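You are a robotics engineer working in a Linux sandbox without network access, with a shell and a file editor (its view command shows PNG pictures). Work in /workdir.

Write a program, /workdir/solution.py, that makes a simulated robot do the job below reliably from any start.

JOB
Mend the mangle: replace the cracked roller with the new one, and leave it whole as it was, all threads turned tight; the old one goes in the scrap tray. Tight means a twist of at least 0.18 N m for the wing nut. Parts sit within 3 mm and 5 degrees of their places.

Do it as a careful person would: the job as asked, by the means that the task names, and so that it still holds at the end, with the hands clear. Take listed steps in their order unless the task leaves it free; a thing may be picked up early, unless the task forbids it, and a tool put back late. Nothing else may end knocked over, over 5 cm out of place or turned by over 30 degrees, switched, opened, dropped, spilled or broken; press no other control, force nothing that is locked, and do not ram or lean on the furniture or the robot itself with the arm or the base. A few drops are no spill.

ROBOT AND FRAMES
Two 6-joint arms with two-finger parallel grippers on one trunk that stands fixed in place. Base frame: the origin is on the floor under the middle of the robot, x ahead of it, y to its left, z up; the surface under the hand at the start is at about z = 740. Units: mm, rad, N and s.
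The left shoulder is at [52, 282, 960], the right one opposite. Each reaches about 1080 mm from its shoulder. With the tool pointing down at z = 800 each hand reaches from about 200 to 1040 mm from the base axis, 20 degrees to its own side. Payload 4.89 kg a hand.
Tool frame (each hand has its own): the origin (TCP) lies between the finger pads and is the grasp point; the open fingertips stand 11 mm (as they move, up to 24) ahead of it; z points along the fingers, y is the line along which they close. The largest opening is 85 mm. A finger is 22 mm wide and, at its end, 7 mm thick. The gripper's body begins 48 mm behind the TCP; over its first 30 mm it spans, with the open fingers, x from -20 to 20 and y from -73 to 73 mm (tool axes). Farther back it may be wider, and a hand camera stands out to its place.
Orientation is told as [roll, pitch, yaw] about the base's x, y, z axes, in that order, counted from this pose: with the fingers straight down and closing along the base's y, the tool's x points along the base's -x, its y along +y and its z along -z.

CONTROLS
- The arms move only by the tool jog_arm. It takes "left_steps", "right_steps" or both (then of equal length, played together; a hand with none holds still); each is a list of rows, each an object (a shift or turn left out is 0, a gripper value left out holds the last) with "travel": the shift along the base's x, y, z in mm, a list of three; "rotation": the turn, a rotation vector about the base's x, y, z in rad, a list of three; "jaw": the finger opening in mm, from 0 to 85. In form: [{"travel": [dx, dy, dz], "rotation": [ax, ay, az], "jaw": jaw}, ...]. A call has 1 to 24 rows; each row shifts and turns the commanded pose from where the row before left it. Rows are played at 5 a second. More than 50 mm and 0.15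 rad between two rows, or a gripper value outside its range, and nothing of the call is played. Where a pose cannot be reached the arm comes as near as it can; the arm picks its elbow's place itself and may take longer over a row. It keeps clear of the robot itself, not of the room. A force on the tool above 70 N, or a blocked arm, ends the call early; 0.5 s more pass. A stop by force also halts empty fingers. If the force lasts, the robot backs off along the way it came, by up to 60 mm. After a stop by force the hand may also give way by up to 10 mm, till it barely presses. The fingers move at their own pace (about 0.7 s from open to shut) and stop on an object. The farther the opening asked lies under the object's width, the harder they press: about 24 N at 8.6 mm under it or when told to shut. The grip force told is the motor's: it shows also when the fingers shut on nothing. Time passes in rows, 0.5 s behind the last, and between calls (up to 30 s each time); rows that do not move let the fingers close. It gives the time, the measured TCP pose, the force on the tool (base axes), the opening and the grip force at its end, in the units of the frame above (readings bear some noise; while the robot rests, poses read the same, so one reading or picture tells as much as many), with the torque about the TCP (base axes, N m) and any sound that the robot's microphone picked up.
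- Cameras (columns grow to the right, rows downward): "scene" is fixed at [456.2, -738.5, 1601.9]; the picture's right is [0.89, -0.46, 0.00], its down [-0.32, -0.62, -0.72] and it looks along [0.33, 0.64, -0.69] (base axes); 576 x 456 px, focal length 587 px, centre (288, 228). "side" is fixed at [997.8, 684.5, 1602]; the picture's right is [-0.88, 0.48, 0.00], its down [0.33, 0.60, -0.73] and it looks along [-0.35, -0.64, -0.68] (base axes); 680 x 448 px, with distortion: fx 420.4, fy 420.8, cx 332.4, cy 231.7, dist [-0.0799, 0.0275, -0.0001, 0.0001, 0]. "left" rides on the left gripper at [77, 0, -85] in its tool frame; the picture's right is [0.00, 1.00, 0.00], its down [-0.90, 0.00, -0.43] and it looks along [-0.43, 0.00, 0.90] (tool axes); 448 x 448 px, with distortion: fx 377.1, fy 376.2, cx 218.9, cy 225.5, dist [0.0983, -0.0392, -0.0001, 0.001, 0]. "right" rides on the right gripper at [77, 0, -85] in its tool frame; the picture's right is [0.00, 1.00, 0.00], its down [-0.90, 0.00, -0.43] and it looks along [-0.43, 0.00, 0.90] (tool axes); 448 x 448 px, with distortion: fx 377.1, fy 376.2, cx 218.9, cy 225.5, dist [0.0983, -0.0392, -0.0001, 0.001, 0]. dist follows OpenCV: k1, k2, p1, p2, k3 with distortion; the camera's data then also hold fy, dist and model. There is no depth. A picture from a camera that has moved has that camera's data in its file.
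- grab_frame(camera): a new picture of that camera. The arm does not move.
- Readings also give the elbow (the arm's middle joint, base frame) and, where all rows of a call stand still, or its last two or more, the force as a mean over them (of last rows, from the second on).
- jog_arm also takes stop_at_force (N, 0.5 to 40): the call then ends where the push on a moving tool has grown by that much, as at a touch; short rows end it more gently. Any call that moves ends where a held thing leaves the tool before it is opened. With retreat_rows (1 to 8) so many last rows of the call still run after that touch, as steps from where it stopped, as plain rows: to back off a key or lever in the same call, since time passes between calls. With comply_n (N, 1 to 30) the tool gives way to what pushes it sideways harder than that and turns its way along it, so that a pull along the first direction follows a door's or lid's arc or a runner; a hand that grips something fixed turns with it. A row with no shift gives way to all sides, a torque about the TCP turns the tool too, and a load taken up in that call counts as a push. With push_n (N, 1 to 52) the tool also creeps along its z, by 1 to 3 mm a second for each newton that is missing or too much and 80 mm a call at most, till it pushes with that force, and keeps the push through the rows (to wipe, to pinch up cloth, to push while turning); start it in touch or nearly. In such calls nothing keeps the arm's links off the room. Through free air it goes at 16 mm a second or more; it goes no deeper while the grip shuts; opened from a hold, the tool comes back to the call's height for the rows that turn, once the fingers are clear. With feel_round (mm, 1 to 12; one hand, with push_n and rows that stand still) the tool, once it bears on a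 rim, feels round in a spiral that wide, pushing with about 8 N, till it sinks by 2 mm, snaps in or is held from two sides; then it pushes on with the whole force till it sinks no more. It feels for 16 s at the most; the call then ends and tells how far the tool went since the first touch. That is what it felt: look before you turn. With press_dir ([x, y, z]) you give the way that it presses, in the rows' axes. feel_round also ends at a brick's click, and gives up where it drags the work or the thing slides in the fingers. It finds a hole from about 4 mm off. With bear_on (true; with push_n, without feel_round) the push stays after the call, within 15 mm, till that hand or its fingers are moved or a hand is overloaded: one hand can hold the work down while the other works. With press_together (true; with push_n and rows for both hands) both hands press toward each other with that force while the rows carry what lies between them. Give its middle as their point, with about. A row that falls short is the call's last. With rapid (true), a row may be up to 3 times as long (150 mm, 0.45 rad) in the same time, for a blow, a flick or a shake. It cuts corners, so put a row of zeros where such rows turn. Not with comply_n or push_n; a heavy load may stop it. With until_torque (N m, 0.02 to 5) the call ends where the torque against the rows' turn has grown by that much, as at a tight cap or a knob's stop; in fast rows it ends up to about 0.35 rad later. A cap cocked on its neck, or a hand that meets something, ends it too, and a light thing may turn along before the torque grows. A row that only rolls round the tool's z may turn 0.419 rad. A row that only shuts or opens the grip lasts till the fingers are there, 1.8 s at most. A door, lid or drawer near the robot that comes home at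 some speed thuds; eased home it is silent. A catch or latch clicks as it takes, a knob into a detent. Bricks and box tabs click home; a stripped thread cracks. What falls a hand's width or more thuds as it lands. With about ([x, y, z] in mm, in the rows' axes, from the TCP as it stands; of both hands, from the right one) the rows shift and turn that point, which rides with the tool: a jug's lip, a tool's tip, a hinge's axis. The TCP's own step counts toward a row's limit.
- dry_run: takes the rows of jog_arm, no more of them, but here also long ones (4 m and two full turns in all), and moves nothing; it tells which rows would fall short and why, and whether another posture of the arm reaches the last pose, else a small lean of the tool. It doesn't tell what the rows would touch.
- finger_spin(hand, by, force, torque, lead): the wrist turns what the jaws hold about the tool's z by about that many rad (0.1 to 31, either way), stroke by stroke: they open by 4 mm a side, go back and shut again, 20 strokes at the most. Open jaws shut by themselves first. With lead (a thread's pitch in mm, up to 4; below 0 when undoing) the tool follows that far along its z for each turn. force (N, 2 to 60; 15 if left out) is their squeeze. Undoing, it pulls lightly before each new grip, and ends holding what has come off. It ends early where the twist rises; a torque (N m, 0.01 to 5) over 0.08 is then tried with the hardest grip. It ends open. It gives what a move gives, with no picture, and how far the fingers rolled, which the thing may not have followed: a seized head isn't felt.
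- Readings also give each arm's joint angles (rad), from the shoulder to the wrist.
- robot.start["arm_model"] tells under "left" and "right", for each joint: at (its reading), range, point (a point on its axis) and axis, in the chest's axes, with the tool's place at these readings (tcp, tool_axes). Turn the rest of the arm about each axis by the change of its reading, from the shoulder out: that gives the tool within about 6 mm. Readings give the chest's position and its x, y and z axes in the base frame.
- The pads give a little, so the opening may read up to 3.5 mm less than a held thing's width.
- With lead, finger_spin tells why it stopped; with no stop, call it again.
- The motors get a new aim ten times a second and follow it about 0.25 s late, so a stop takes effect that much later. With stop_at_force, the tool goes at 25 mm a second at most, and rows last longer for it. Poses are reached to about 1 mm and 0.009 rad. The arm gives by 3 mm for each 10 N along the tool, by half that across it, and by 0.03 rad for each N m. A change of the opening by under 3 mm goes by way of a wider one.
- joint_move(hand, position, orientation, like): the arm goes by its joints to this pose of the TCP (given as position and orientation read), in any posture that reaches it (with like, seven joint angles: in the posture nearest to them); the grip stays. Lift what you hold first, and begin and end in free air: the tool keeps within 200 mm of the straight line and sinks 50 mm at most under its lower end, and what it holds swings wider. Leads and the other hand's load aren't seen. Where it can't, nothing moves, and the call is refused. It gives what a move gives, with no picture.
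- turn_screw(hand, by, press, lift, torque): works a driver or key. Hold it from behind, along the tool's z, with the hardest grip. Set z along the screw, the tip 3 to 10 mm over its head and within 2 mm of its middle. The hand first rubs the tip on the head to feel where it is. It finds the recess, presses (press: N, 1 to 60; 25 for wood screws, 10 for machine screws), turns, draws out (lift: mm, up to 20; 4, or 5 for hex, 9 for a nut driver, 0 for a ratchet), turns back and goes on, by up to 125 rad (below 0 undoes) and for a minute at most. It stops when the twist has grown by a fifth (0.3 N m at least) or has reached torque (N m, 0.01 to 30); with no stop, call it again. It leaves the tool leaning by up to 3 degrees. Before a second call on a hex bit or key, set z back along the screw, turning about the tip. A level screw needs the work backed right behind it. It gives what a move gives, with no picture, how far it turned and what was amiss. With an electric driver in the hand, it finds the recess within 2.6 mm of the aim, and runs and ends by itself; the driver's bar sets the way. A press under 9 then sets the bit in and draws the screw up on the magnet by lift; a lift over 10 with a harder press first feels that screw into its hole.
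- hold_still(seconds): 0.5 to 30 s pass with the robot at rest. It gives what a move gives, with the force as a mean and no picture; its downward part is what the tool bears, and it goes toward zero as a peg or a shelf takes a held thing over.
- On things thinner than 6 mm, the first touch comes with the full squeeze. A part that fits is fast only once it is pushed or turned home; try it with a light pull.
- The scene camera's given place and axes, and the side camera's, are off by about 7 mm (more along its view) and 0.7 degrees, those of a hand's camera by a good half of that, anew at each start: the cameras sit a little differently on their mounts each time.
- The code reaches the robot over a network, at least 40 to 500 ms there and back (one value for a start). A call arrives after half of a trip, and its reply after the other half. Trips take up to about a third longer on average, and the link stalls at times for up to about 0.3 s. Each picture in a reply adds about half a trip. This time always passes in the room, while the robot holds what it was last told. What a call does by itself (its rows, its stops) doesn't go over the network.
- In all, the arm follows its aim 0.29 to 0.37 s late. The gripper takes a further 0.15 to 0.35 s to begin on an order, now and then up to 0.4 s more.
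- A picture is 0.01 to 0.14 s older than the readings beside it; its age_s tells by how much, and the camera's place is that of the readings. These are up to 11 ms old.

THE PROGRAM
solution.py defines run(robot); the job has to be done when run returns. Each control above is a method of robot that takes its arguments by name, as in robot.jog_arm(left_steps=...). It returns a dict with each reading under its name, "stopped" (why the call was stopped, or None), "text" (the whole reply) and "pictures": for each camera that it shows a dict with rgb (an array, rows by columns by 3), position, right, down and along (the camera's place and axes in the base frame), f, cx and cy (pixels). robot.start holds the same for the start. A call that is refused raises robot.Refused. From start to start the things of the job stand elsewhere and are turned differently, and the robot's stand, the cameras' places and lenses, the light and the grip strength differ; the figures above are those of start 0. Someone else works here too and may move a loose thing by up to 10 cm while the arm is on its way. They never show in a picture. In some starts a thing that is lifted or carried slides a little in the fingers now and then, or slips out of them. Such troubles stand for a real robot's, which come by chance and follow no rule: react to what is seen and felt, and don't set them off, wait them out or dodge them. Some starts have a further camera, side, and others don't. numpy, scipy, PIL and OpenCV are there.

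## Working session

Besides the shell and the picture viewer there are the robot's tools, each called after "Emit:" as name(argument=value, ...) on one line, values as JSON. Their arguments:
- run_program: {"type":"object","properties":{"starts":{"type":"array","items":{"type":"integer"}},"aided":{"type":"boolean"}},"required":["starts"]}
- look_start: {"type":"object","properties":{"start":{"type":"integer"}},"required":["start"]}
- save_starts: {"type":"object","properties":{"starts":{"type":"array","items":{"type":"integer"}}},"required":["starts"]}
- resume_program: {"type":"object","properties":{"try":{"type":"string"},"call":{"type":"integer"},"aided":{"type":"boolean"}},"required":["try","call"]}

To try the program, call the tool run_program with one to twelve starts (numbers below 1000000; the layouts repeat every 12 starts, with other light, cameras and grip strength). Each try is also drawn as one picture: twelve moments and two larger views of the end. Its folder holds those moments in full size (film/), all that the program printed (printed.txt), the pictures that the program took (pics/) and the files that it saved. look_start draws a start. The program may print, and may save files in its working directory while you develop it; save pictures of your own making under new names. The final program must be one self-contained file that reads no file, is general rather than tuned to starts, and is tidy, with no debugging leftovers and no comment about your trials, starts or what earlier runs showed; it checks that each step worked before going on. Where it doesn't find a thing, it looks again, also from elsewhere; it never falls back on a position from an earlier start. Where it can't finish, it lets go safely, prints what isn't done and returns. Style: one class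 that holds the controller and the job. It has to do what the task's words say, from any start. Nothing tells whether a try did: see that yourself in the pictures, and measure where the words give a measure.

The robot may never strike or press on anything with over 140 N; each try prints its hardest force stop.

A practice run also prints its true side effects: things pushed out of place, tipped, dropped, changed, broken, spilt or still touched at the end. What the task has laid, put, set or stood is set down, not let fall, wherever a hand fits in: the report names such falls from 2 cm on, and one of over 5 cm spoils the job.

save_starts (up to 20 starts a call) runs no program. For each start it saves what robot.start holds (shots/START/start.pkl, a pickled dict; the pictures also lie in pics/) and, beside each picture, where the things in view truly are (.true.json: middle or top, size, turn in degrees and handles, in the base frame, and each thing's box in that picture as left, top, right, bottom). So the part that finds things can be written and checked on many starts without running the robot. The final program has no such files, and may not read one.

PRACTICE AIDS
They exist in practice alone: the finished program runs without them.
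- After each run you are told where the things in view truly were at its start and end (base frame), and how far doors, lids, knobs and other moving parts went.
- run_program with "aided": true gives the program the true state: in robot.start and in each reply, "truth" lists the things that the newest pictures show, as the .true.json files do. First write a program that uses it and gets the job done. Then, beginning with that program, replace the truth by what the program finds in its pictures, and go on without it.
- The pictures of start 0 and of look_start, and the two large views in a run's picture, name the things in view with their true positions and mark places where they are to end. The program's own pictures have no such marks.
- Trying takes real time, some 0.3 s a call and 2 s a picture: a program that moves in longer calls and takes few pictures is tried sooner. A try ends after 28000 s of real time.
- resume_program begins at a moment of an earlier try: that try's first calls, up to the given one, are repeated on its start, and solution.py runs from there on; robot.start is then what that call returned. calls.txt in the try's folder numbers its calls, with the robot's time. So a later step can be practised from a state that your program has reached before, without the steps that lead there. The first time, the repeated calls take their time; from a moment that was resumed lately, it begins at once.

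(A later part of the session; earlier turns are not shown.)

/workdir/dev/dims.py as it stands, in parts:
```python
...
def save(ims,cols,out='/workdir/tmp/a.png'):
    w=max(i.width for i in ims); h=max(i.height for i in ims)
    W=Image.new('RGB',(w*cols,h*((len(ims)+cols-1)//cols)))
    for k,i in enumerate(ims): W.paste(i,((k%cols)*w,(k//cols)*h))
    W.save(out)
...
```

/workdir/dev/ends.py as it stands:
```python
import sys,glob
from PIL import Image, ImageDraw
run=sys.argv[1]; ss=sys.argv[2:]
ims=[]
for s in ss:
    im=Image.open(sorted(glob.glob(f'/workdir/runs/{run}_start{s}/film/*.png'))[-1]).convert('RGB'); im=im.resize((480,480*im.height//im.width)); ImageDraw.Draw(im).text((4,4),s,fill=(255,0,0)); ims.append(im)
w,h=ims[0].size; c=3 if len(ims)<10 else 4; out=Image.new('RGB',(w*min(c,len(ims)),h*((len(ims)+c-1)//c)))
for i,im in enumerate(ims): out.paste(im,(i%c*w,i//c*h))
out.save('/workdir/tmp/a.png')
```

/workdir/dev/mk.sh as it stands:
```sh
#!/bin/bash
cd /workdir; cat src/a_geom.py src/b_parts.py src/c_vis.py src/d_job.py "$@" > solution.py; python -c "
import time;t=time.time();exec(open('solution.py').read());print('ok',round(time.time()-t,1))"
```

Emit:
run_program(starts=[168,169,170,171,172,173,174,175,176,177,178,179])

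```text
start 168: the program ran to its end; ended at 1574 s after 704 calls; force stops 0; side effects: none; picture: runs/037_start168/film.png
truly, at the start (base frame, mm): new roller middle [727.0, 363.0, 765.0], turned 6.0 degrees; bearing block middle [744.0, 112.0, 870.0], turned -90.0 degrees; bearing block middle [744.0, -112.0, 870.0], turned -90.0 degrees; leaf spring middle [744.0, 0.0, 902.0], turned -90.0 degrees; top bar middle [744.0, 0.0, 923.0], turned -90.0 degrees; wing nut middle [726.0, 112.0, 942.0], turned -90.0 degrees; wing nut middle [762.0, -112.0, 942.0], turned -90.0 degrees; cracked roller middle [744.0, 0.0, 843.0], turned -90.0 degrees; scrap top [874.0, -310.0, 744.0], turned -90.0 degrees
truly, at the end (base frame, mm): new roller middle [744.0, 0.0, 842.0], turned -90.0 degrees; bearing block middle [744.0, 112.0, 869.0], turned -90.0 degrees; bearing block middle [744.0, -112.0, 869.0], turned -90.0 degrees; leaf spring middle [744.0, 0.0, 901.0], turned -90.0 degrees; top bar middle [744.0, 0.0, 923.0], turned -90.0 degrees; wing nut middle [726.0, 112.0, 942.0], turned 40.0 degrees; wing nut middle [762.0, -112.0, 942.0], turned -109.0 degrees; cracked roller middle [872.0, -310.0, 765.0], turned -90.0 degrees; scrap top [874.0, -310.0, 744.0], turned -90.0 degrees
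truly, parts that move: mangle crank turns from 0 (shut) to 360 (open) degrees: 0 at the start, 0 to 0 on the way, 0 at the end
The mangle is mended.

start 169: the program ran to its end; ended at 1603 s after 785 calls; force stops 0; side effects: none; picture: runs/037_start169/film.png
truly, at the start (base frame, mm): new roller middle [749.0, 163.0, 761.0], turned -20.0 degrees; bearing block middle [794.0, 62.0, 870.0], turned -90.0 degrees; bearing block middle [794.0, -162.0, 870.0], turned -90.0 degrees; leaf spring middle [794.0, -50.0, 902.0], turned -90.0 degrees; top bar middle [794.0, -50.0, 923.0], turned -90.0 degrees; wing nut middle [776.0, 62.0, 942.0], turned -90.0 degrees; wing nut middle [812.0, -162.0, 942.0], turned -90.0 degrees; cracked roller middle [794.0, -50.0, 843.0], turned -90.0 degrees; scrap top [924.0, -360.0, 744.0], turned -90.0 degrees
truly, at the end (base frame, mm): new roller middle [793.0, -51.0, 843.0], turned -90.0 degrees; bearing block middle [794.0, 62.0, 870.0], turned -90.0 degrees; bearing block middle [794.0, -162.0, 870.0], turned -90.0 degrees; leaf spring middle [795.0, -51.0, 902.0], turned -90.0 degrees; top bar middle [794.0, -50.0, 923.0], turned -90.0 degrees; wing nut middle [776.0, 62.0, 942.0], turned 35.0 degrees; wing nut middle [812.0, -162.0, 942.0], turned -117.0 degrees; cracked roller middle [924.0, -359.0, 765.0], turned -90.0 degrees; scrap top [923.0, -360.0, 744.0], turned -90.0 degrees
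truly, parts that move: mangle crank turns from 0 (shut) to 360 (open) degrees: 0 at the start, 0 to 0 on the way, 0 at the end
Setback: the leaf spring slipped.
Setback: the new roller slipped.
Setback: the bearing block slipped.
Setback: the top bar is no longer where it was.
The mangle is mended.

start 170: the program ran to its end; ended at 1403 s after 702 calls; force stops 0; side effects: none; picture: runs/037_start170/film.png
truly, at the start (base frame, mm): new roller middle [718.0, 373.0, 761.0], turned 105.0 degrees; bearing block middle [794.0, 162.0, 870.0], turned -90.0 degrees; bearing block middle [794.0, -62.0, 870.0], turned -90.0 degrees; leaf spring middle [794.0, 50.0, 902.0], turned -90.0 degrees; top bar middle [794.0, 50.0, 923.0], turned -90.0 degrees; wing nut middle [776.0, 162.0, 942.0], turned -90.0 degrees; wing nut middle [812.0, -62.0, 942.0], turned -90.0 degrees; cracked roller middle [794.0, 50.0, 843.0], turned -90.0 degrees; scrap top [924.0, -260.0, 744.0], turned -90.0 degrees
truly, at the end (base frame, mm): new roller middle [793.0, 51.0, 842.0], turned 90.0 degrees; bearing block middle [795.0, 161.0, 869.0], turned -90.0 degrees; bearing block middle [795.0, -62.0, 869.0], turned -90.0 degrees; leaf spring middle [794.0, 50.0, 901.0], turned -90.0 degrees; top bar middle [793.0, 49.0, 923.0], turned -90.0 degrees; wing nut middle [776.0, 162.0, 942.0], turned 47.0 degrees; wing nut middle [812.0, -62.0, 942.0], turned -111.0 degrees; cracked roller middle [923.0, -261.0, 765.0], turned -90.0 degrees; scrap top [924.0, -260.0, 744.0], turned -90.0 degrees
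truly, parts that move: mangle crank turns from 0 (shut) to 360 (open) degrees: 0 at the start, 0 to 0 on the way, 0 at the end
Setback: the wing nut slipped.
The mangle is mended.

start 171: the program ran to its end; ended at 1519 s after 724 calls; force stops 0; side effects: none; picture: runs/037_start171/film.png
truly, at the start (base frame, mm): new roller middle [1000.0, 303.0, 765.0], turned -24.0 degrees; bearing block middle [794.0, 62.0, 870.0], turned -90.0 degrees; bearing block middle [794.0, -162.0, 870.0], turned -90.0 degrees; leaf spring middle [794.0, -50.0, 902.0], turned -90.0 degrees; top bar middle [794.0, -50.0, 923.0], turned -90.0 degrees; wing nut middle [776.0, 62.0, 942.0], turned -90.0 degrees; wing nut middle [812.0, -162.0, 942.0], turned -90.0 degrees; cracked roller middle [794.0, -50.0, 843.0], turned -90.0 degrees; scrap top [924.0, -360.0, 744.0], turned -90.0 degrees
truly, at the end (base frame, mm): new roller middle [794.0, -51.0, 842.0], turned -90.0 degrees; bearing block middle [794.0, 61.0, 869.0], turned -90.0 degrees; bearing block middle [795.0, -163.0, 869.0], turned -90.0 degrees; leaf spring middle [794.0, -51.0, 901.0], turned -90.0 degrees; top bar middle [794.0, -50.0, 923.0], turned -90.0 degrees; wing nut middle [776.0, 62.0, 942.0], turned 40.0 degrees; wing nut middle [812.0, -162.0, 942.0], turned -115.0 degrees; cracked roller middle [925.0, -360.0, 765.0], turned -90.0 degrees; scrap top [924.0, -360.0, 744.0], turned -90.0 degrees
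truly, parts that move: mangle crank turns from 0 (shut) to 360 (open) degrees: 0 at the start, 0 to 0 on the way, 0 at the end
The mangle is mended.

start 172: the program ran to its end; ended at 1514 s after 694 calls; force stops 0; side effects: none; picture: runs/037_start172/film.png
truly, at the start (base frame, mm): new roller middle [941.0, 333.0, 761.0], turned -80.0 degrees; bearing block middle [744.0, 62.0, 870.0], turned -90.0 degrees; bearing block middle [744.0, -162.0, 870.0], turned -90.0 degrees; leaf spring middle [744.0, -50.0, 902.0], turned -90.0 degrees; top bar middle [744.0, -50.0, 923.0], turned -90.0 degrees; wing nut middle [726.0, 62.0, 942.0], turned -90.0 degrees; wing nut middle [762.0, -162.0, 942.0], turned -90.0 degrees; cracked roller middle [744.0, -50.0, 843.0], turned -90.0 degrees; scrap top [874.0, -360.0, 744.0], turned -90.0 degrees
truly, at the end (base frame, mm): new roller middle [743.0, -51.0, 842.0], turned -90.0 degrees; bearing block middle [744.0, 62.0, 869.0], turned -90.0 degrees; bearing block middle [744.0, -162.0, 869.0], turned -90.0 degrees; leaf spring middle [745.0, -50.0, 901.0], turned -90.0 degrees; top bar middle [744.0, -50.0, 923.0], turned -90.0 degrees; wing nut middle [726.0, 62.0, 942.0], turned 37.0 degrees; wing nut middle [762.0, -162.0, 942.0], turned -116.0 degrees; cracked roller middle [873.0, -360.0, 765.0], turned -90.0 degrees; scrap top [874.0, -360.0, 744.0], turned -90.0 degrees
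truly, parts that move: mangle crank turns from 0 (shut) to 360 (open) degrees: 0 at the start, 0 to 0 on the way, 0 at the end
Setback: the wing nut slipped.
The mangle is mended.

start 173: the program ran to its end; ended at 1608 s after 753 calls; force stops 0; side effects: none; picture: runs/037_start173/film.png
truly, at the start (base frame, mm): new roller middle [850.0, 205.0, 761.0], turned -111.0 degrees; bearing block middle [694.0, 262.0, 870.0], turned -90.0 degrees; bearing block middle [694.0, 38.0, 870.0], turned -90.0 degrees; leaf spring middle [694.0, 150.0, 902.0], turned -90.0 degrees; top bar middle [694.0, 150.0, 923.0], turned -90.0 degrees; wing nut middle [676.0, 262.0, 942.0], turned -90.0 degrees; wing nut middle [712.0, 38.0, 942.0], turned -90.0 degrees; cracked roller middle [694.0, 150.0, 843.0], turned -90.0 degrees; scrap top [824.0, -160.0, 744.0], turned -90.0 degrees; mangle crank middle [694.0, 141.0, 798.0], turned to 0.0 degrees (shut 0.0, open 360.0); roller rest middle [824.0, 460.0, 757.0], turned -90.0 degrees
truly, at the end (base frame, mm): new roller middle [693.0, 151.0, 842.0], turned -90.0 degrees; bearing block middle [695.0, 261.0, 869.0], turned -90.0 degrees; bearing block middle [695.0, 38.0, 869.0], turned -90.0 degrees; leaf spring middle [694.0, 150.0, 901.0], turned -90.0 degrees; top bar middle [694.0, 149.0, 923.0], turned -90.0 degrees; wing nut middle [676.0, 262.0, 942.0], turned 53.0 degrees; wing nut middle [712.0, 38.0, 942.0], turned -115.0 degrees; cracked roller middle [825.0, -159.0, 765.0], turned -90.0 degrees; scrap top [824.0, -160.0, 744.0], turned -90.0 degrees
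truly, parts that move: mangle crank turns from 0 (shut) to 360 (open) degrees: 0 at the start, 0 to 0 on the way, 0 at the end
The mangle is mended.

start 174: the program ran to its end; ended at 1742 s after 835 calls; force stops 0; side effects: none; picture: runs/037_start174/film.png
truly, at the start (base frame, mm): new roller middle [724.0, 155.0, 761.0], turned 35.0 degrees; bearing block middle [794.0, 62.0, 870.0], turned -90.0 degrees; bearing block middle [794.0, -162.0, 870.0], turned -90.0 degrees; leaf spring middle [794.0, -50.0, 902.0], turned -90.0 degrees; top bar middle [794.0, -50.0, 923.0], turned -90.0 degrees; wing nut middle [776.0, 62.0, 942.0], turned -90.0 degrees; wing nut middle [812.0, -162.0, 942.0], turned -90.0 degrees; cracked roller middle [794.0, -50.0, 843.0], turned -90.0 degrees; scrap top [924.0, -360.0, 744.0], turned -90.0 degrees
truly, at the end (base frame, mm): new roller middle [795.0, -51.0, 842.0], turned 90.0 degrees; bearing block middle [794.0, 63.0, 869.0], turned -90.0 degrees; bearing block middle [794.0, -162.0, 869.0], turned -91.0 degrees; leaf spring middle [793.0, -50.0, 901.0], turned -90.0 degrees; top bar middle [794.0, -50.0, 923.0], turned -90.0 degrees; wing nut middle [776.0, 62.0, 942.0], turned -158.0 degrees; wing nut middle [812.0, -162.0, 942.0], turned -116.0 degrees; cracked roller middle [927.0, -358.0, 765.0], turned -90.0 degrees; scrap top [924.0, -360.0, 744.0], turned -90.0 degrees
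truly, parts that move: mangle crank turns from 0 (shut) to 360 (open) degrees: 0 at the start, 0 to 0 on the way, 0 at the end
Setback: the top bar slipped.
Setback: the bearing block slipped.
Setback: the grip on the wing nut missed.
Setback: the wing nut slipped.
The mangle is mended.

start 175: the program ran to its end; ended at 1450 s after 708 calls; force stops 0; side effects: none; picture: runs/037_start175/film.png
truly, at the start (base frame, mm): new roller middle [754.0, 267.0, 761.0], turned 60.0 degrees; bearing block middle [594.0, 262.0, 870.0], turned -90.0 degrees; bearing block middle [594.0, 38.0, 870.0], turned -90.0 degrees; top bar middle [594.0, 150.0, 923.0], turned -90.0 degrees; wing nut middle [576.0, 262.0, 942.0], turned -90.0 degrees; wing nut middle [612.0, 38.0, 942.0], turned -90.0 degrees; cracked roller middle [594.0, 150.0, 843.0], turned -90.0 degrees; scrap top [724.0, -160.0, 744.0], turned -90.0 degrees
truly, at the end (base frame, mm): new roller middle [593.0, 151.0, 842.0], turned 90.0 degrees; bearing block middle [595.0, 262.0, 869.0], turned -90.0 degrees; top bar middle [594.0, 150.0, 923.0], turned -90.0 degrees; wing nut middle [576.0, 262.0, 942.0], turned 52.0 degrees; wing nut middle [612.0, 38.0, 942.0], turned -99.0 degrees; cracked roller middle [721.0, -161.0, 765.0], turned -90.0 degrees; scrap top [724.0, -160.0, 744.0], turned -90.0 degrees
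truly, parts that move: mangle crank turns from 0 (shut) to 360 (open) degrees: 0 at the start, 0 to 0 on the way, 0 at the end
Setback: the bearing block is no longer where it was.
The mangle is mended.

start 176: the program ran to its end; ended at 1684 s after 809 calls; force stops 0; side effects: none; picture: runs/037_start176/film.png
truly, at the start (base frame, mm): new roller middle [692.0, 486.0, 761.0], turned -32.0 degrees; bearing block middle [694.0, 262.0, 870.0], turned -90.0 degrees; bearing block middle [694.0, 38.0, 870.0], turned -90.0 degrees; leaf spring middle [694.0, 150.0, 902.0], turned -90.0 degrees; top bar middle [694.0, 150.0, 923.0], turned -90.0 degrees; wing nut middle [676.0, 262.0, 942.0], turned -90.0 degrees; wing nut middle [712.0, 38.0, 942.0], turned -90.0 degrees; cracked roller middle [694.0, 150.0, 843.0], turned -90.0 degrees; scrap top [824.0, -160.0, 744.0], turned -90.0 degrees
truly, at the end (base frame, mm): new roller middle [693.0, 150.0, 842.0], turned -90.0 degrees; bearing block middle [695.0, 37.0, 869.0], turned -90.0 degrees; top bar middle [694.0, 149.0, 923.0], turned -90.0 degrees; wing nut middle [676.0, 262.0, 942.0], turned 52.0 degrees; wing nut middle [712.0, 38.0, 942.0], turned -105.0 degrees; cracked roller middle [821.0, -160.0, 765.0], turned -90.0 degrees; scrap top [824.0, -160.0, 744.0], turned -90.0 degrees
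truly, parts that move: mangle crank turns from 0 (shut) to 360 (open) degrees: 0 at the start, 0 to 0 on the way, 0 at the end
The mangle is mended.

start 177: the program ran to its end; ended at 1731 s after 759 calls; force stops 0; side effects: none; picture: runs/037_start177/film.png
truly, at the start (base frame, mm): new roller middle [776.0, 452.0, 764.0], turned -166.0 degrees; bearing block middle [744.0, 262.0, 870.0], turned -90.0 degrees; bearing block middle [744.0, 38.0, 870.0], turned -90.0 degrees; leaf spring middle [744.0, 150.0, 902.0], turned -90.0 degrees; top bar middle [744.0, 150.0, 923.0], turned -90.0 degrees; wing nut middle [726.0, 262.0, 942.0], turned -90.0 degrees; wing nut middle [762.0, 38.0, 942.0], turned -90.0 degrees; cracked roller middle [744.0, 150.0, 843.0], turned -90.0 degrees; scrap top [874.0, -160.0, 744.0], turned -90.0 degrees
truly, at the end (base frame, mm): new roller middle [745.0, 151.0, 842.0], turned -90.0 degrees; bearing block middle [744.0, 263.0, 869.0], turned -90.0 degrees; bearing block middle [744.0, 38.0, 869.0], turned -90.0 degrees; leaf spring middle [743.0, 150.0, 901.0], turned -90.0 degrees; top bar middle [744.0, 150.0, 923.0], turned -90.0 degrees; wing nut middle [726.0, 262.0, 942.0], turned 55.0 degrees; wing nut middle [762.0, 38.0, 942.0], turned -102.0 degrees; cracked roller middle [874.0, -162.0, 765.0], turned -90.0 degrees; scrap top [874.0, -161.0, 744.0], turned -90.0 degrees
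truly, parts that move: mangle crank turns from 0 (shut) to 360 (open) degrees: 0 at the start, 0 to 0 on the way, 0 at the end
Setback: the bearing block is no longer where it was.
The mangle is mended.

start 178: the program ran to its end; ended at 1725 s after 900 calls; force stops 0; side effects: none; picture: runs/037_start178/film.png
truly, at the start (base frame, mm): new roller middle [880.0, 469.0, 764.0], turned 0.0 degrees; bearing block middle [794.0, 262.0, 870.0], turned -90.0 degrees; bearing block middle [794.0, 38.0, 870.0], turned -90.0 degrees; leaf spring middle [794.0, 150.0, 902.0], turned -90.0 degrees; top bar middle [794.0, 150.0, 923.0], turned -90.0 degrees; wing nut middle [776.0, 262.0, 942.0], turned -90.0 degrees; wing nut middle [812.0, 38.0, 942.0], turned -90.0 degrees; cracked roller middle [794.0, 150.0, 843.0], turned -90.0 degrees; scrap top [924.0, -160.0, 744.0], turned -90.0 degrees
truly, at the end (base frame, mm): new roller middle [794.0, 150.0, 842.0], turned -90.0 degrees; bearing block middle [795.0, 38.0, 869.0], turned -90.0 degrees; top bar middle [794.0, 150.0, 923.0], turned -90.0 degrees; wing nut middle [776.0, 262.0, 942.0], turned 52.0 degrees; wing nut middle [812.0, 38.0, 942.0], turned 34.0 degrees; cracked roller middle [919.0, -160.0, 765.0], turned -90.0 degrees; scrap top [924.0, -160.0, 744.0], turned -90.0 degrees
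truly, parts that move: mangle crank turns from 0 (shut) to 360 (open) degrees: 0 at the start, 0 to 0 on the way, 0 at the end
Setback: the wing nut slipped.
Setback: the leaf spring slipped.
Setback: the bearing block slipped.
Setback: the leaf spring slipped.
Setback: the leaf spring slipped.
The mangle is mended.

start 179: the program ran to its end; ended at 1480 s after 726 calls; force stops 0; side effects: none; picture: runs/037_start179/film.png
truly, at the start (base frame, mm): new roller middle [817.0, 290.0, 760.0], turned 93.0 degrees; bearing block middle [744.0, 162.0, 870.0], turned -90.0 degrees; bearing block middle [744.0, -62.0, 870.0], turned -90.0 degrees; leaf spring middle [744.0, 50.0, 902.0], turned -90.0 degrees; top bar middle [744.0, 50.0, 923.0], turned -90.0 degrees; wing nut middle [726.0, 162.0, 942.0], turned -90.0 degrees; wing nut middle [762.0, -62.0, 942.0], turned -90.0 degrees; cracked roller middle [744.0, 50.0, 843.0], turned -90.0 degrees; scrap top [874.0, -260.0, 744.0], turned -90.0 degrees
truly, at the end (base frame, mm): new roller middle [744.0, 51.0, 842.0], turned 90.0 degrees; bearing block middle [745.0, -63.0, 869.0], turned -90.0 degrees; leaf spring middle [745.0, 51.0, 901.0], turned -90.0 degrees; top bar middle [744.0, 51.0, 923.0], turned -90.0 degrees; wing nut middle [726.0, 162.0, 942.0], turned 44.0 degrees; wing nut middle [762.0, -62.0, 942.0], turned -110.0 degrees; cracked roller middle [871.0, -260.0, 765.0], turned -90.0 degrees; scrap top [874.0, -260.0, 744.0], turned -90.0 degrees
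truly, parts that move: mangle crank turns from 0 (shut) to 360 (open) degrees: 0 at the start, 0 to 0 on the way, 0 at the end
Setback: the top bar slipped.
Setback: the bearing block slipped.
The mangle is mended.
```

```bash
cd /workdir && for s in 175 176 178 179; do ls runs/037_start$s/pics | grep png | tail -22 | tr '\n' ' '; echo; done; ls runs/037_start178/pics | tail -4; ls runs/037_start178; tail -3 runs/037_start178/calls.txt | cut -c1-200; python dev/ends.py 037 168 169 170 171 172 173 174 175 176 177 178 179
```

```text
530_left.png 540_left.png 543_left.png 547_left.png 550_left.png 558_right.png 559_left.png 569_left.png 572_left.png 576_left.png 581_left.png 589_right.png 590_left.png 661_left.png 665_right.png 669_right.png 674_right.png 682_left.png 683_right.png 756_left.png 760_right.png 763_right.png 
649_left.png 652_left.png 656_left.png 660_left.png 663_left.png 667_left.png 670_left.png 674_left.png 679_left.png 686_right.png 687_left.png 760_left.png 764_right.png 768_right.png 772_right.png 779_left.png 780_right.png 854_left.png 857_left.png 860_left.png 864_right.png 867_right.png 
720_left.png 723_left.png 730_right.png 731_left.png 740_left.png 743_left.png 747_left.png 752_left.png 760_right.png 761_left.png 834_left.png 838_right.png 843_right.png 848_right.png 860_right.png 865_left.png 869_left.png 878_right.png 879_left.png 951_left.png 955_right.png 958_right.png 
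553_left.png 561_left.png 564_left.png 568_left.png 573_left.png 581_right.png 582_left.png 591_left.png 594_left.png 598_left.png 602_left.png 610_right.png 611_left.png 682_left.png 686_right.png 690_right.png 695_right.png 703_left.png 704_right.png 776_right.png 779_right.png 782_right.png 
955_right.json
955_right.png
958_right.json
958_right.png
calls.txt
film
film.png
pics
printed.txt
solution.py
898 1721.0 s jog_arm
899 1721.2 s grab_frame
900 1724.5 s jog_arm
```

View /workdir/tmp/a.png

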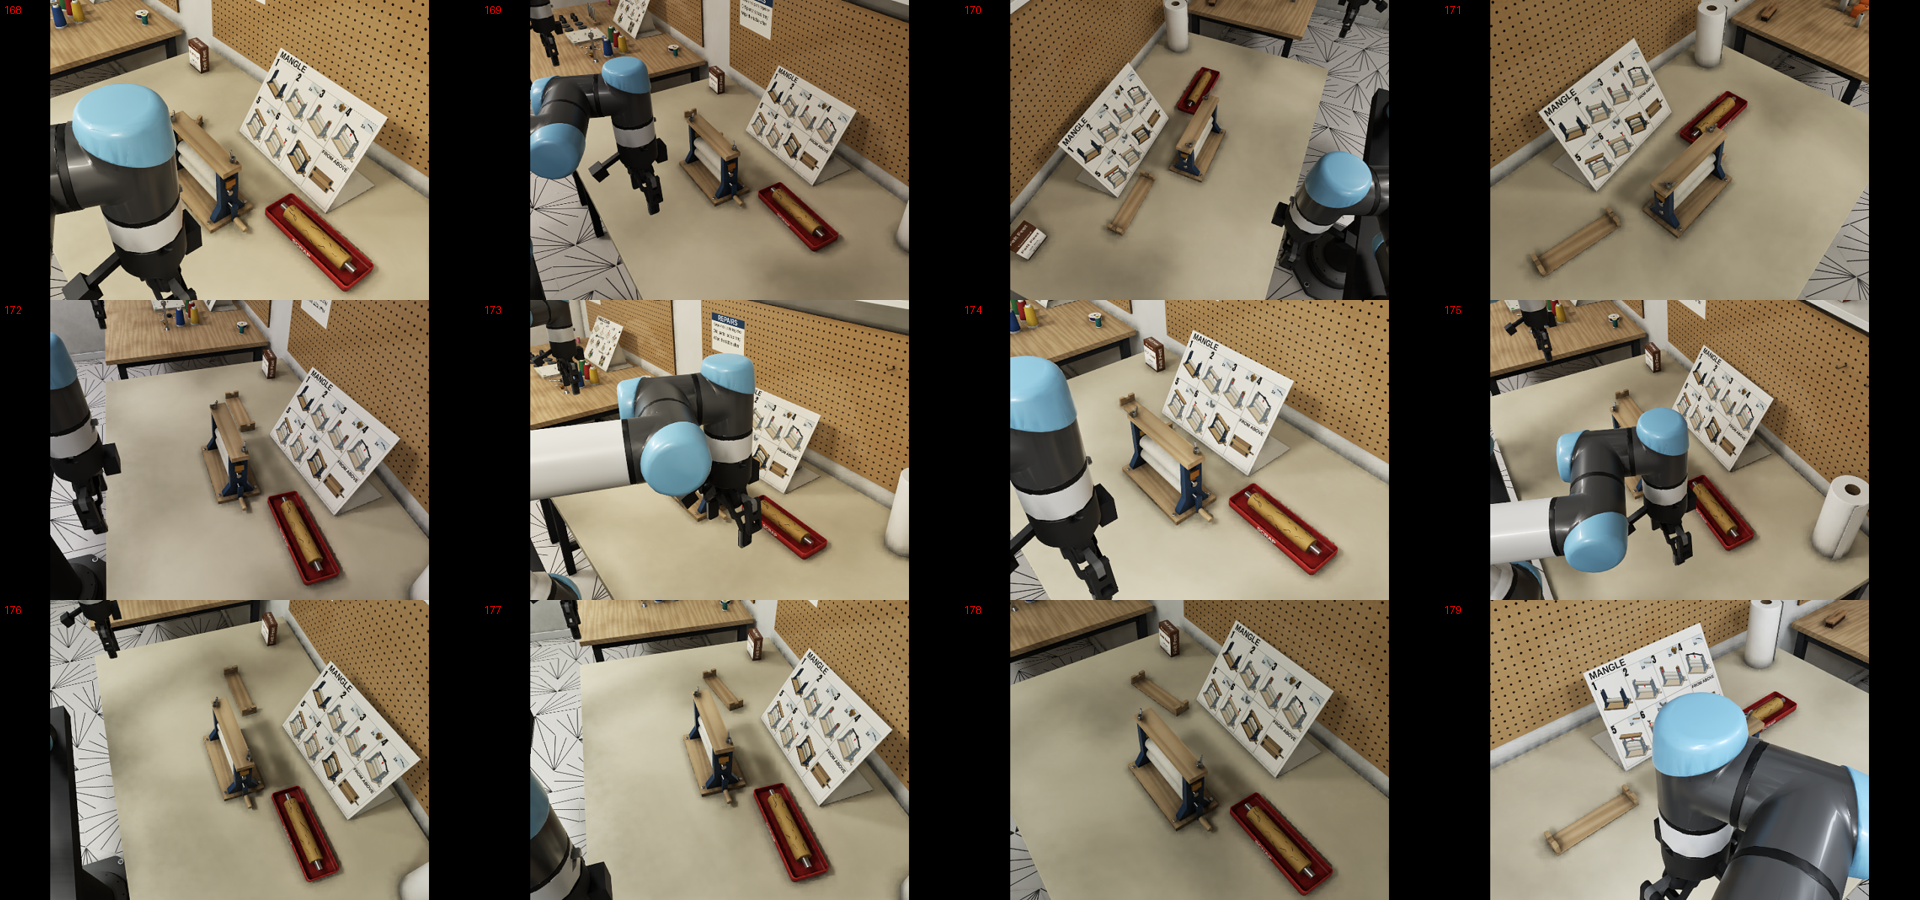

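```bash
cd /workdir && python - <<'E'
from PIL import Image, ImageDraw
sel={175:('540_left','589_right','682_left'),176:('649_left','686_right','779_left'),178:('730_right','760_right','878_right'),179:('561_left','610_right','703_left')}
out=Image.new('RGB',(448*4,448*3))
for i,(s,ps) in enumerate(sel.items()):
    for j,p in enumerate(ps):
        im=Image.open(f'runs/037_start{s}/pics/{p}.png').convert('RGB'); ImageDraw.Draw(im).text((4,4),f'{s} {p}',fill=(255,0,0)); out.paste(im.resize((448,448)),(448*i,448*j))
out.save('tmp/a.png')
E
ls runs/037_start176/pics | grep png | tr '\n' ' ' | sed 's/.png//g; s/_left/l/g; s/_right/r/g'
```

```text
000l 000r 000_scene 000_side 005l 010r 015l 019r 024l 029r 034l 038l 041l 045l 050r 053r 057r 061r 066l 070l 075r 079r 084r 089l 092l 096l 102r 108r 181r 185l 188l 194l 199l 273l 276l 279l 283l 287l 290l 294l 297l 300l 306l 310l 313l 325l 328l 331l 334l 338l 344l 355l 358l 362l 365l 370r 375r 386r 390l 394l 398l 409l 412l 415l 419r 424r 429r 444r 447r 451l 457l 462l 471r 472l 482l 485l 489l 492l 500r 501l 511l 514l 517l 521l 524l 528l 532l 539r 540l 552l 556r 560r 563r 570l 571r 584l 587l 591l 596l 603r 604l 613l 616l 620l 626l 633r 634l 643l 646l 649l 652l 656l 660l 663l 667l 670l 674l 679l 686r 687l 760l 764r 768r 772r 779l 780r 854l 857l 860l 864r 867r 
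```

View /workdir/tmp/a.png

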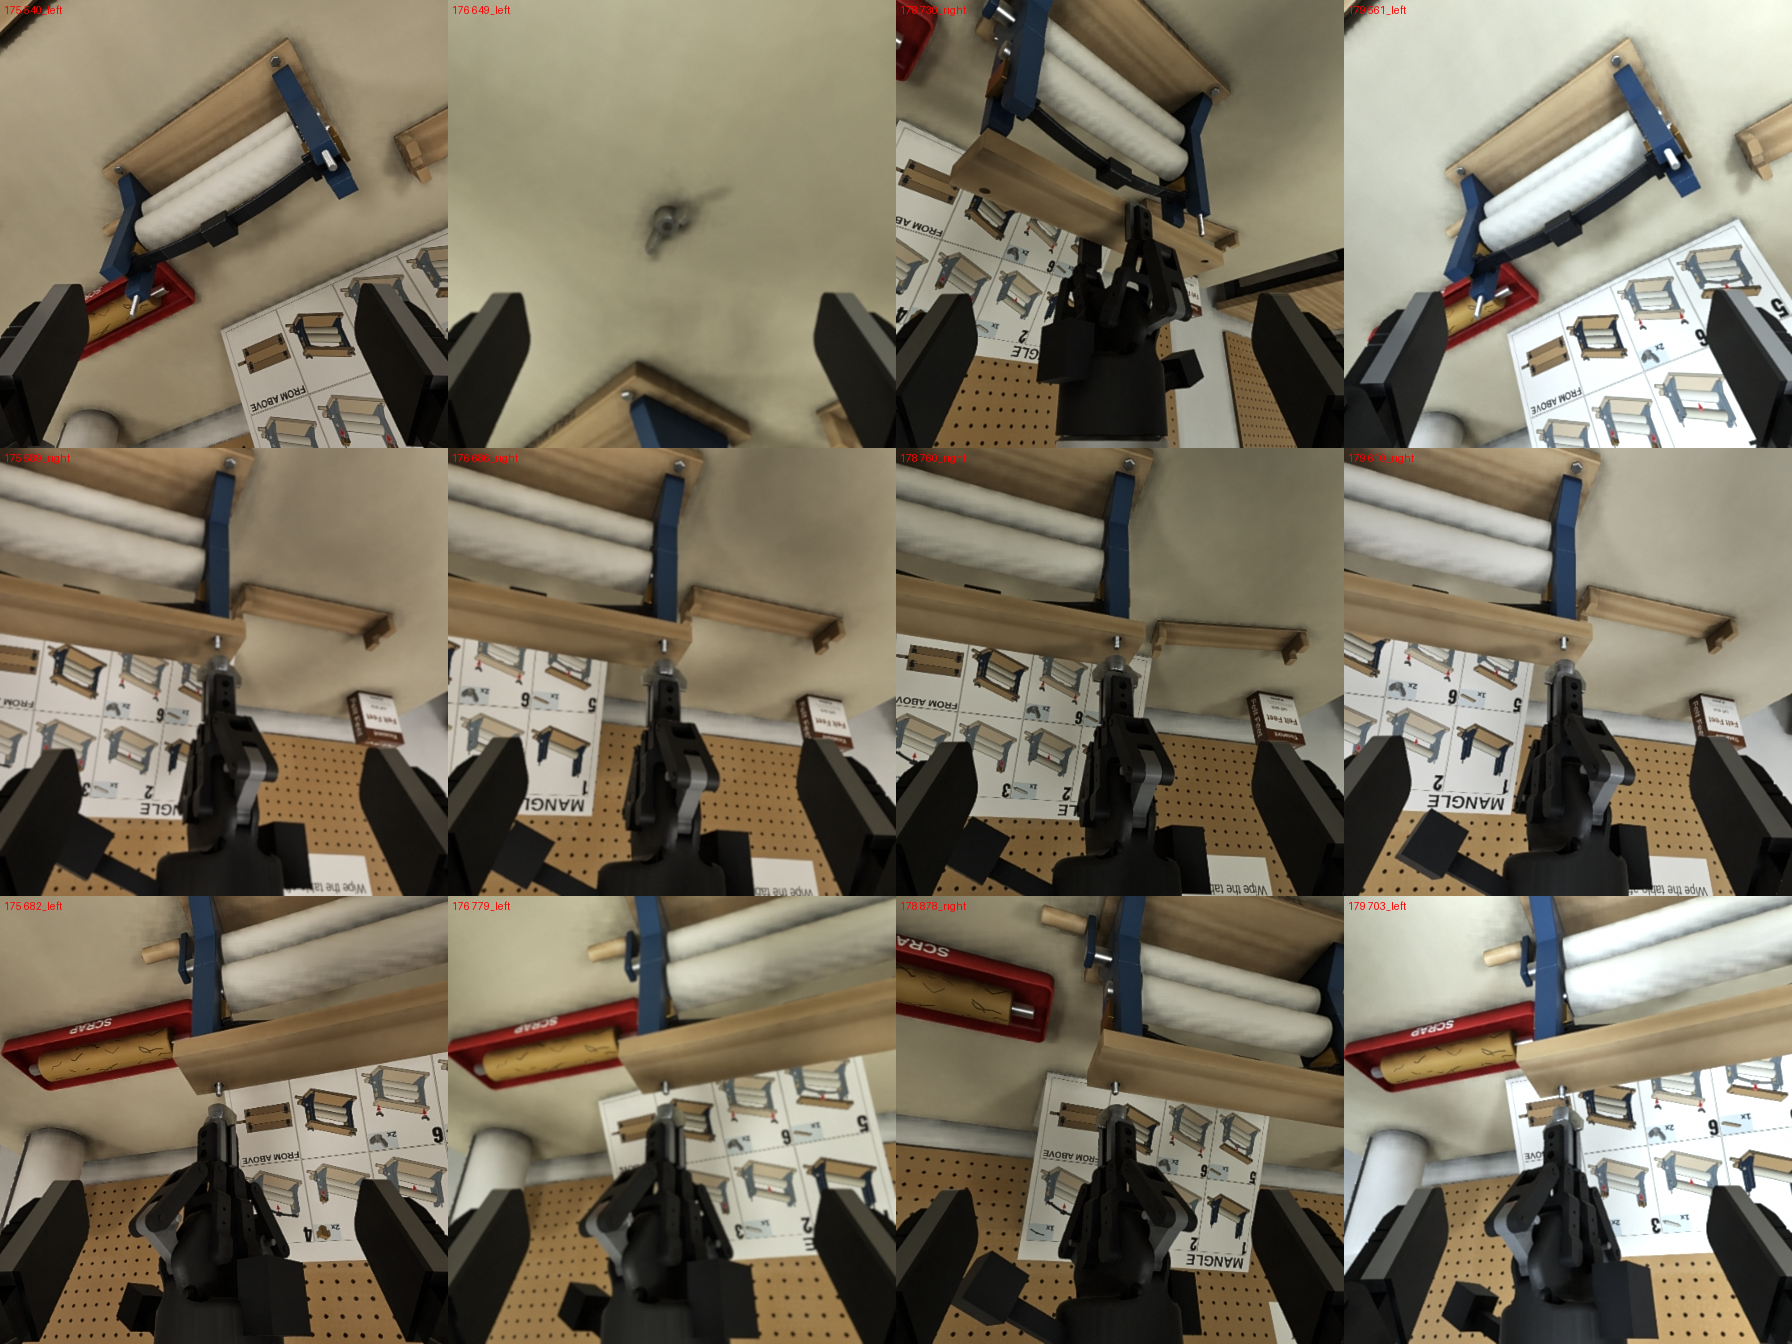

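```bash
cd /workdir && dev/mk.sh dev/hook.py && python - <<'E'
from PIL import Image, ImageDraw
ps='273 276 279 283 287 290 646 649 652 656 660 663'.split()
out=Image.new('RGB',(300*6,300*2))
for i,p in enumerate(ps):
    im=Image.open(f'runs/037_start176/pics/{p}_left.png').convert('RGB').resize((300,300)); ImageDraw.Draw(im).text((4,4),p,fill=(255,0,0)); out.paste(im,(300*(i%6),300*(i//6)))
out.save('tmp/a.png')
E
```

```text
ok 0.5
```

View /workdir/tmp/a.png

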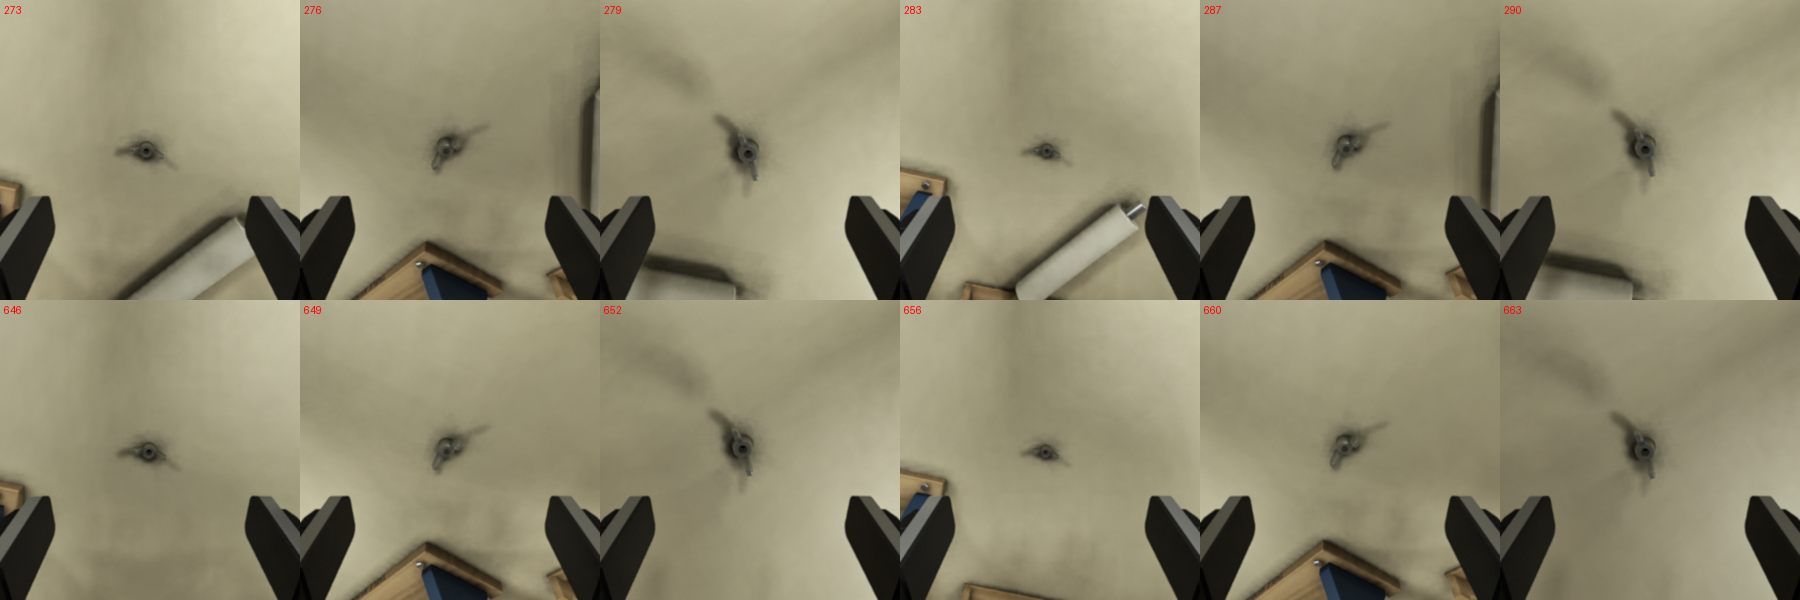

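Emit:
run_program(starts=[176], aided=true)

```text
start 176: the program ran to its end; ended at 1694 s after 833 calls; force stops 0; side effects: none; picture: runs/038_start176/film.png
truly, at the start (base frame, mm): new roller middle [692.0, 486.0, 761.0], turned -32.0 degrees; bearing block middle [694.0, 262.0, 870.0], turned -90.0 degrees; bearing block middle [694.0, 38.0, 870.0], turned -90.0 degrees; leaf spring middle [694.0, 150.0, 902.0], turned -90.0 degrees; top bar middle [694.0, 150.0, 923.0], turned -90.0 degrees; wing nut middle [676.0, 262.0, 942.0], turned -90.0 degrees; wing nut middle [712.0, 38.0, 942.0], turned -90.0 degrees; cracked roller middle [694.0, 150.0, 843.0], turned -90.0 degrees; scrap top [824.0, -160.0, 744.0], turned -90.0 degrees
truly, at the end (base frame, mm): new roller middle [693.0, 152.0, 842.0], turned -90.0 degrees; bearing block middle [695.0, 39.0, 869.0], turned -90.0 degrees; top bar middle [694.0, 150.0, 923.0], turned -90.0 degrees; wing nut middle [676.0, 262.0, 942.0], turned 55.0 degrees; wing nut middle [712.0, 38.0, 942.0], turned -98.0 degrees; cracked roller middle [825.0, -161.0, 765.0], turned -90.0 degrees; scrap top [824.0, -160.0, 744.0], turned -90.0 degrees
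truly, parts that move: mangle crank turns from 0 (shut) to 360 (open) degrees: 0 at the start, 0 to 0 on the way, 0 at the end
Setback: the bearing block slipped.
Setback: the bearing block is no longer where it was.
Setback: the wing nut slipped.
The mangle is mended.
```

```bash
cd /workdir && cp tmp/final_037.py solution.py && grep -E "rank|locate|confirm|measure_load|SETBACK" runs/038_start176/log.txt | sed -E 's/^ +//; s/cpu[0-9]+ //; s/^[0-9]+s c[0-9]+ //; s/\), \(.*//; s/yaw[-0-9.]+ tilt[0-9.]+//g; s/bearing //' | cut -c1-100 | awk '!/confirm (leaf|top|cracked|new)/' | head -120
```

```text
rank p18 1 [(0.75, [825, -157, 740], 2
rank p18 1 [(0.86, [825, -159, 740], 2
rank p18 1 []
rank p18 1 [(0.74, [824, -161, 740], 2
rank p18 1 []
rank p18 1 [(0.79, [824, -161, 740], 2
rank p19 1 [(0.76, [824, -160, 740], 4
p19 locate scrap tray [823.7, -159.8, 740.0]  err [-0.3, 0.2, -12.0] true  sup 0.76
rank p19 1 [(0.47, [978, -63, 761], 2
rank p19 1 [(0.48, [1040, 188, 761], 0
rank p19 1 [(0.75, [692, 487, 761], 1
rank p19 1 [(0.45, [1166, -94, 761], 1
rank p19 1 [(0.73, [693, 488, 761], 1
rank p19 1 [(0.36, [270, -109, 761], 1
rank p20 1 [(0.74, [692, 486, 761], 2
p20 locate new roller [691.7, 486.2, 761.0]  err [-0.3, 0.2, -0.0] true  sup 0.74
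rank p21 1 [(0.65, [712, 38, 942], 1)]
p21 locate wing nut [712.1, 38.1, 942.3]  err [0.1, 0.1, 0.3] true  sup 0.65
p22 confirm wing nut [712.1, 38.1, 942.3]  err [0.1, 0.1, 0.3] true  sup 0.86
p23 confirm wing nut [712.1, 38.1, 942.3]  err [0.1, 0.1, 0.3] true  sup 0.84
rank p24 1 [(0.77, [590, -200, 753], 1)]
p24 locate wing nut [589.9, -199.9, 751.2]  err [-0.1, 0.1, 0.2] true  sup 0.77
rank p25 1 [(0.64, [676, 262, 942], 0)]
p25 locate wing nut [676.0, 262.1, 942.3]  err [0.0, 0.1, 0.3] true  sup 0.64
p26 confirm wing nut [676.0, 262.1, 942.3]  err [0.0, 0.1, 0.3] true  sup 0.78
p27 confirm wing nut [676.0, 262.1, 942.3]  err [0.0, 0.1, 0.3] true  sup 0.82
rank p28 1 [(0.5, [549, 410, 752], 0)]
rank p28 1 [(0.51, [549, 410, 751], 1
rank p29 2 [(0.47, [550, 410, 749], 1
rank p30 3 [(0.48, [550, 411, 750], 1
rank p31 1 [(0.54, [548, 411, 751], 2
rank p32 2 [(0.44, [548, 411, 753], 16
rank p33 3 [(0.47, [549, 411, 750], 1
rank p34 1 [(0.64, [549, 411, 751], 2
rank p35 2 [(0.64, [549, 411, 751], 1
p35 locate wing nut [549.1, 410.5, 751.2]  err [0.1, -0.5, 0.2] true  sup 0.19
rank p36 1 [(0.87, [694, 150, 923], 2
p36 locate top bar [694.0, 149.9, 923.4]  err [-0.0, -0.1, 0.4] true  sup 0.77
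rank p39 1 [(0.9, [431, 149, 748], 1
p39 locate top bar [431.3, 149.0, 748.2]  err [0.3, 0.0, 0.2] true  sup 0.90
rank p40 1 [(0.58, [693, 150, 902], 2
rank p40 1 [(0.69, [692, 151, 905], 3
rank p41 2 [(0.64, [694, 150, 901], 2
p41 locate leaf spring [693.9, 150.1, 901.1]  err [-0.1, 0.1, -0.9] true  sup 0.11
rank p44 1 [(0.67, [539, 149, 753], 2
p44 locate leaf spring [539.4, 149.2, 753.2]  err [0.4, 0.2, 0.2] true  sup 0.67
rank p45 1 [(0.51, [694, 38, 870], 1)]
rank p45 1 [(0.55, [695, 37, 869], 4
rank p46 2 [(0.57, [694, 38, 870], 2
rank p47 3 [(0.61, [694, 38, 870], 2)]
p47 locate block [693.8, 38.0, 870.2]  err [-0.2, 0.0, 0.2] true  sup 0.00
p48 confirm block [693.8, 38.1, 870.2]  err [-0.2, 0.1, 0.2] true  sup 0.84
p49 confirm block [693.8, 38.0, 870.1]  err [-0.2, -0.0, 0.1] true  sup 0.89
SETBACK 665s c326 p49 lift block the bearing block slipped
rank p50 1 []
rank p50 1 [(0.65, [695, 40, 872], 6
rank p51 2 [(0.57, [695, 38, 870], 2)]
rank p52 3 [(0.5, [695, 38, 870], 2)]
rank p53 1 [(0.72, [695, 37, 869], 2
rank p54 2 [(0.67, [694, 37, 869], 0
p54 locate block [694.2, 37.1, 869.3]  err [0.2, 0.1, -0.7] true  sup 0.04
p55 confirm block [694.3, 37.3, 869.6]  err [0.3, 0.3, -0.4] true  sup 0.82
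p56 confirm block [694.3, 37.3, 869.6]  err [0.3, 0.3, -0.4] true  sup 0.89
rank p57 1 [(0.81, [521, -90, 759], 1)]
p57 locate block [520.8, -90.2, 759.0]  err [0.8, 0.8, -0.0] true  sup 0.81
rank p58 1 [(0.73, [694, 262, 870], 1)]
p58 locate block [693.5, 261.9, 870.0]  err [-0.5, -0.1, -0.0] true  sup 0.73
p59 confirm block [693.9, 262.0, 870.0]  err [-0.1, 0.0, 0.0] true  sup 0.75
p60 confirm block [694.2, 262.0, 869.8]  err [0.2, 0.0, -0.2] true  sup 0.88
rank p61 1 [(0.77, [420, 409, 760], 1)]
p61 locate block [420.3, 408.7, 759.0]  err [0.3, -0.3, -0.0] true  sup 0.77
rank p62 1 [(0.78, [694, 151, 843], 1
rank p62 1 [(0.8, [695, 151, 842], 5
rank p63 2 [(0.67, [695, 151, 842], 1
p63 locate cracked roller [694.5, 150.8, 842.4]  err [-0.5, 0.8, -0.6] true  sup 0.19
rank p64 1 [(0.74, [823, -160, 741], 2
p64 locate scrap tray [822.6, -159.7, 740.0]  err [-1.4, 0.3, -12.0] true  sup 0.74
rank p67 1 [(0.88, [825, -162, 766], 0
p67 locate cracked roller [824.8, -161.6, 765.0]  err [-0.2, -0.6, -0.0] true  sup 0.88
rank p68 1 [(0.7, [825, -160, 739], 0
p68 locate scrap tray [824.7, -160.0, 740.0]  err [0.7, -0.0, -12.0] true  sup 0.69
rank p69 1 [(0.74, [692, 486, 761], 3
p69 locate new roller [691.9, 486.5, 761.0]  err [-0.1, 0.5, -0.0] true  sup 0.74
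p73 measure_load new roller [693.2, 148.2, 977.1]  err [-0.8, 0.2, 0.1] true  sup 0.10
rank p74 1 [(0.54, [693, 151, 843], 0
rank p74 1 [(0.48, [695, 151, 841], 4
rank p75 2 [(0.6, [694, 151, 842], 7
p75 locate new roller [694.2, 151.3, 842.1]  err [-0.8, -0.7, -0.9] true  sup 0.11
rank p76 1 [(0.8, [421, 409, 759], 1)]
p76 locate block [420.8, 408.9, 759.0]  err [0.8, -0.1, -0.0] true  sup 0.80
p77 confirm block [420.8, 408.7, 759.0]  err [0.8, -0.3, -0.0] true  sup 0.89
p78 confirm block [420.7, 408.6, 759.0]  err [0.7, -0.4, -0.0] true  sup 0.92
p80 measure_load block [695.8, 261.9, 972.4]  err [-0.2, -0.1, -0.6] true  sup 0.72
p82 measure_load block [693.9, 261.9, 971.6]  err [-0.1, -0.1, -0.4] true  sup 0.72
rank p83 1 [(0.73, [695, 263, 870], 1)]
p83 locate block [694.7, 262.5, 870.0]  err [-0.3, -0.5, 1.0] true  sup 0.73
rank p84 1 [(0.81, [520, -90, 759], 1)]
p84 locate block [520.4, -90.3, 759.0]  err [0.4, 0.7, -0.0] true  sup 0.81
p85 confirm block [520.8, -90.3, 759.0]  err [0.8, 0.7, -0.0] true  sup 0.90
SETBACK 1037s c512 p86 confirm block the bearing block is no longer where it was
rank p87 1 []
rank p87 1 [(0.86, [466, -17, 758], 2
rank p88 2 [(0.87, [466, -17, 758], 1
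p88 locate block [465.5, -17.4, 759.0]  err [0.5, 0.6, -0.0] true  sup 0.27
p89 confirm block [465.4, -17.7, 759.0]  err [0.4, 0.3, -0.0] true  sup 0.91
p90 confirm block [465.4, -17.9, 759.0]  err [0.4, 0.1, -0.0] true  sup 0.87
p92 measure_load block [695.6, 38.5, 972.2]  err [0.6, -0.5, -0.8] true  sup 0.72
rank p93 1 [(0.69, [695, 39, 870], 1)]
p93 locate block [694.5, 39.1, 870.0]  err [-0.5, 0.1, 1.0] true  sup 0.69
rank p94 1 [(0.69, [539, 149, 754], 2
p94 locate leaf spring [539.1, 149.2, 753.2]  err [0.1, 0.2, 0.2] true  sup 0.69
p98 measure_load leaf spring [694.0, 149.5, 968.4]  err [0.0, 0.5, -0.6] true  sup 0.83
rank p99 1 [(0.66, [694, 151, 902], 2
p99 locate leaf spring [694.0, 151.2, 902.1]  err [-1.0, 0.2, 1.1] true  sup 0.65
rank p100 1 [(0.91, [431, 150, 748], 1
p100 locate top bar [431.3, 149.6, 748.2]  err [0.3, 0.6, 0.2] true  sup 0.91
p104 measure_load top bar [695.0, 151.5, 962.0]  err [-0.0, 0.5, -0.0] true  sup 0.89
rank p105 1 [(0.86, [695, 149, 923], 2
p105 locate top bar [694.8, 149.4, 923.1]  err [0.8, -0.6, 0.1] true  sup 0.66
rank p106 1 [(0.54, [549, 411, 751], 1)]
```

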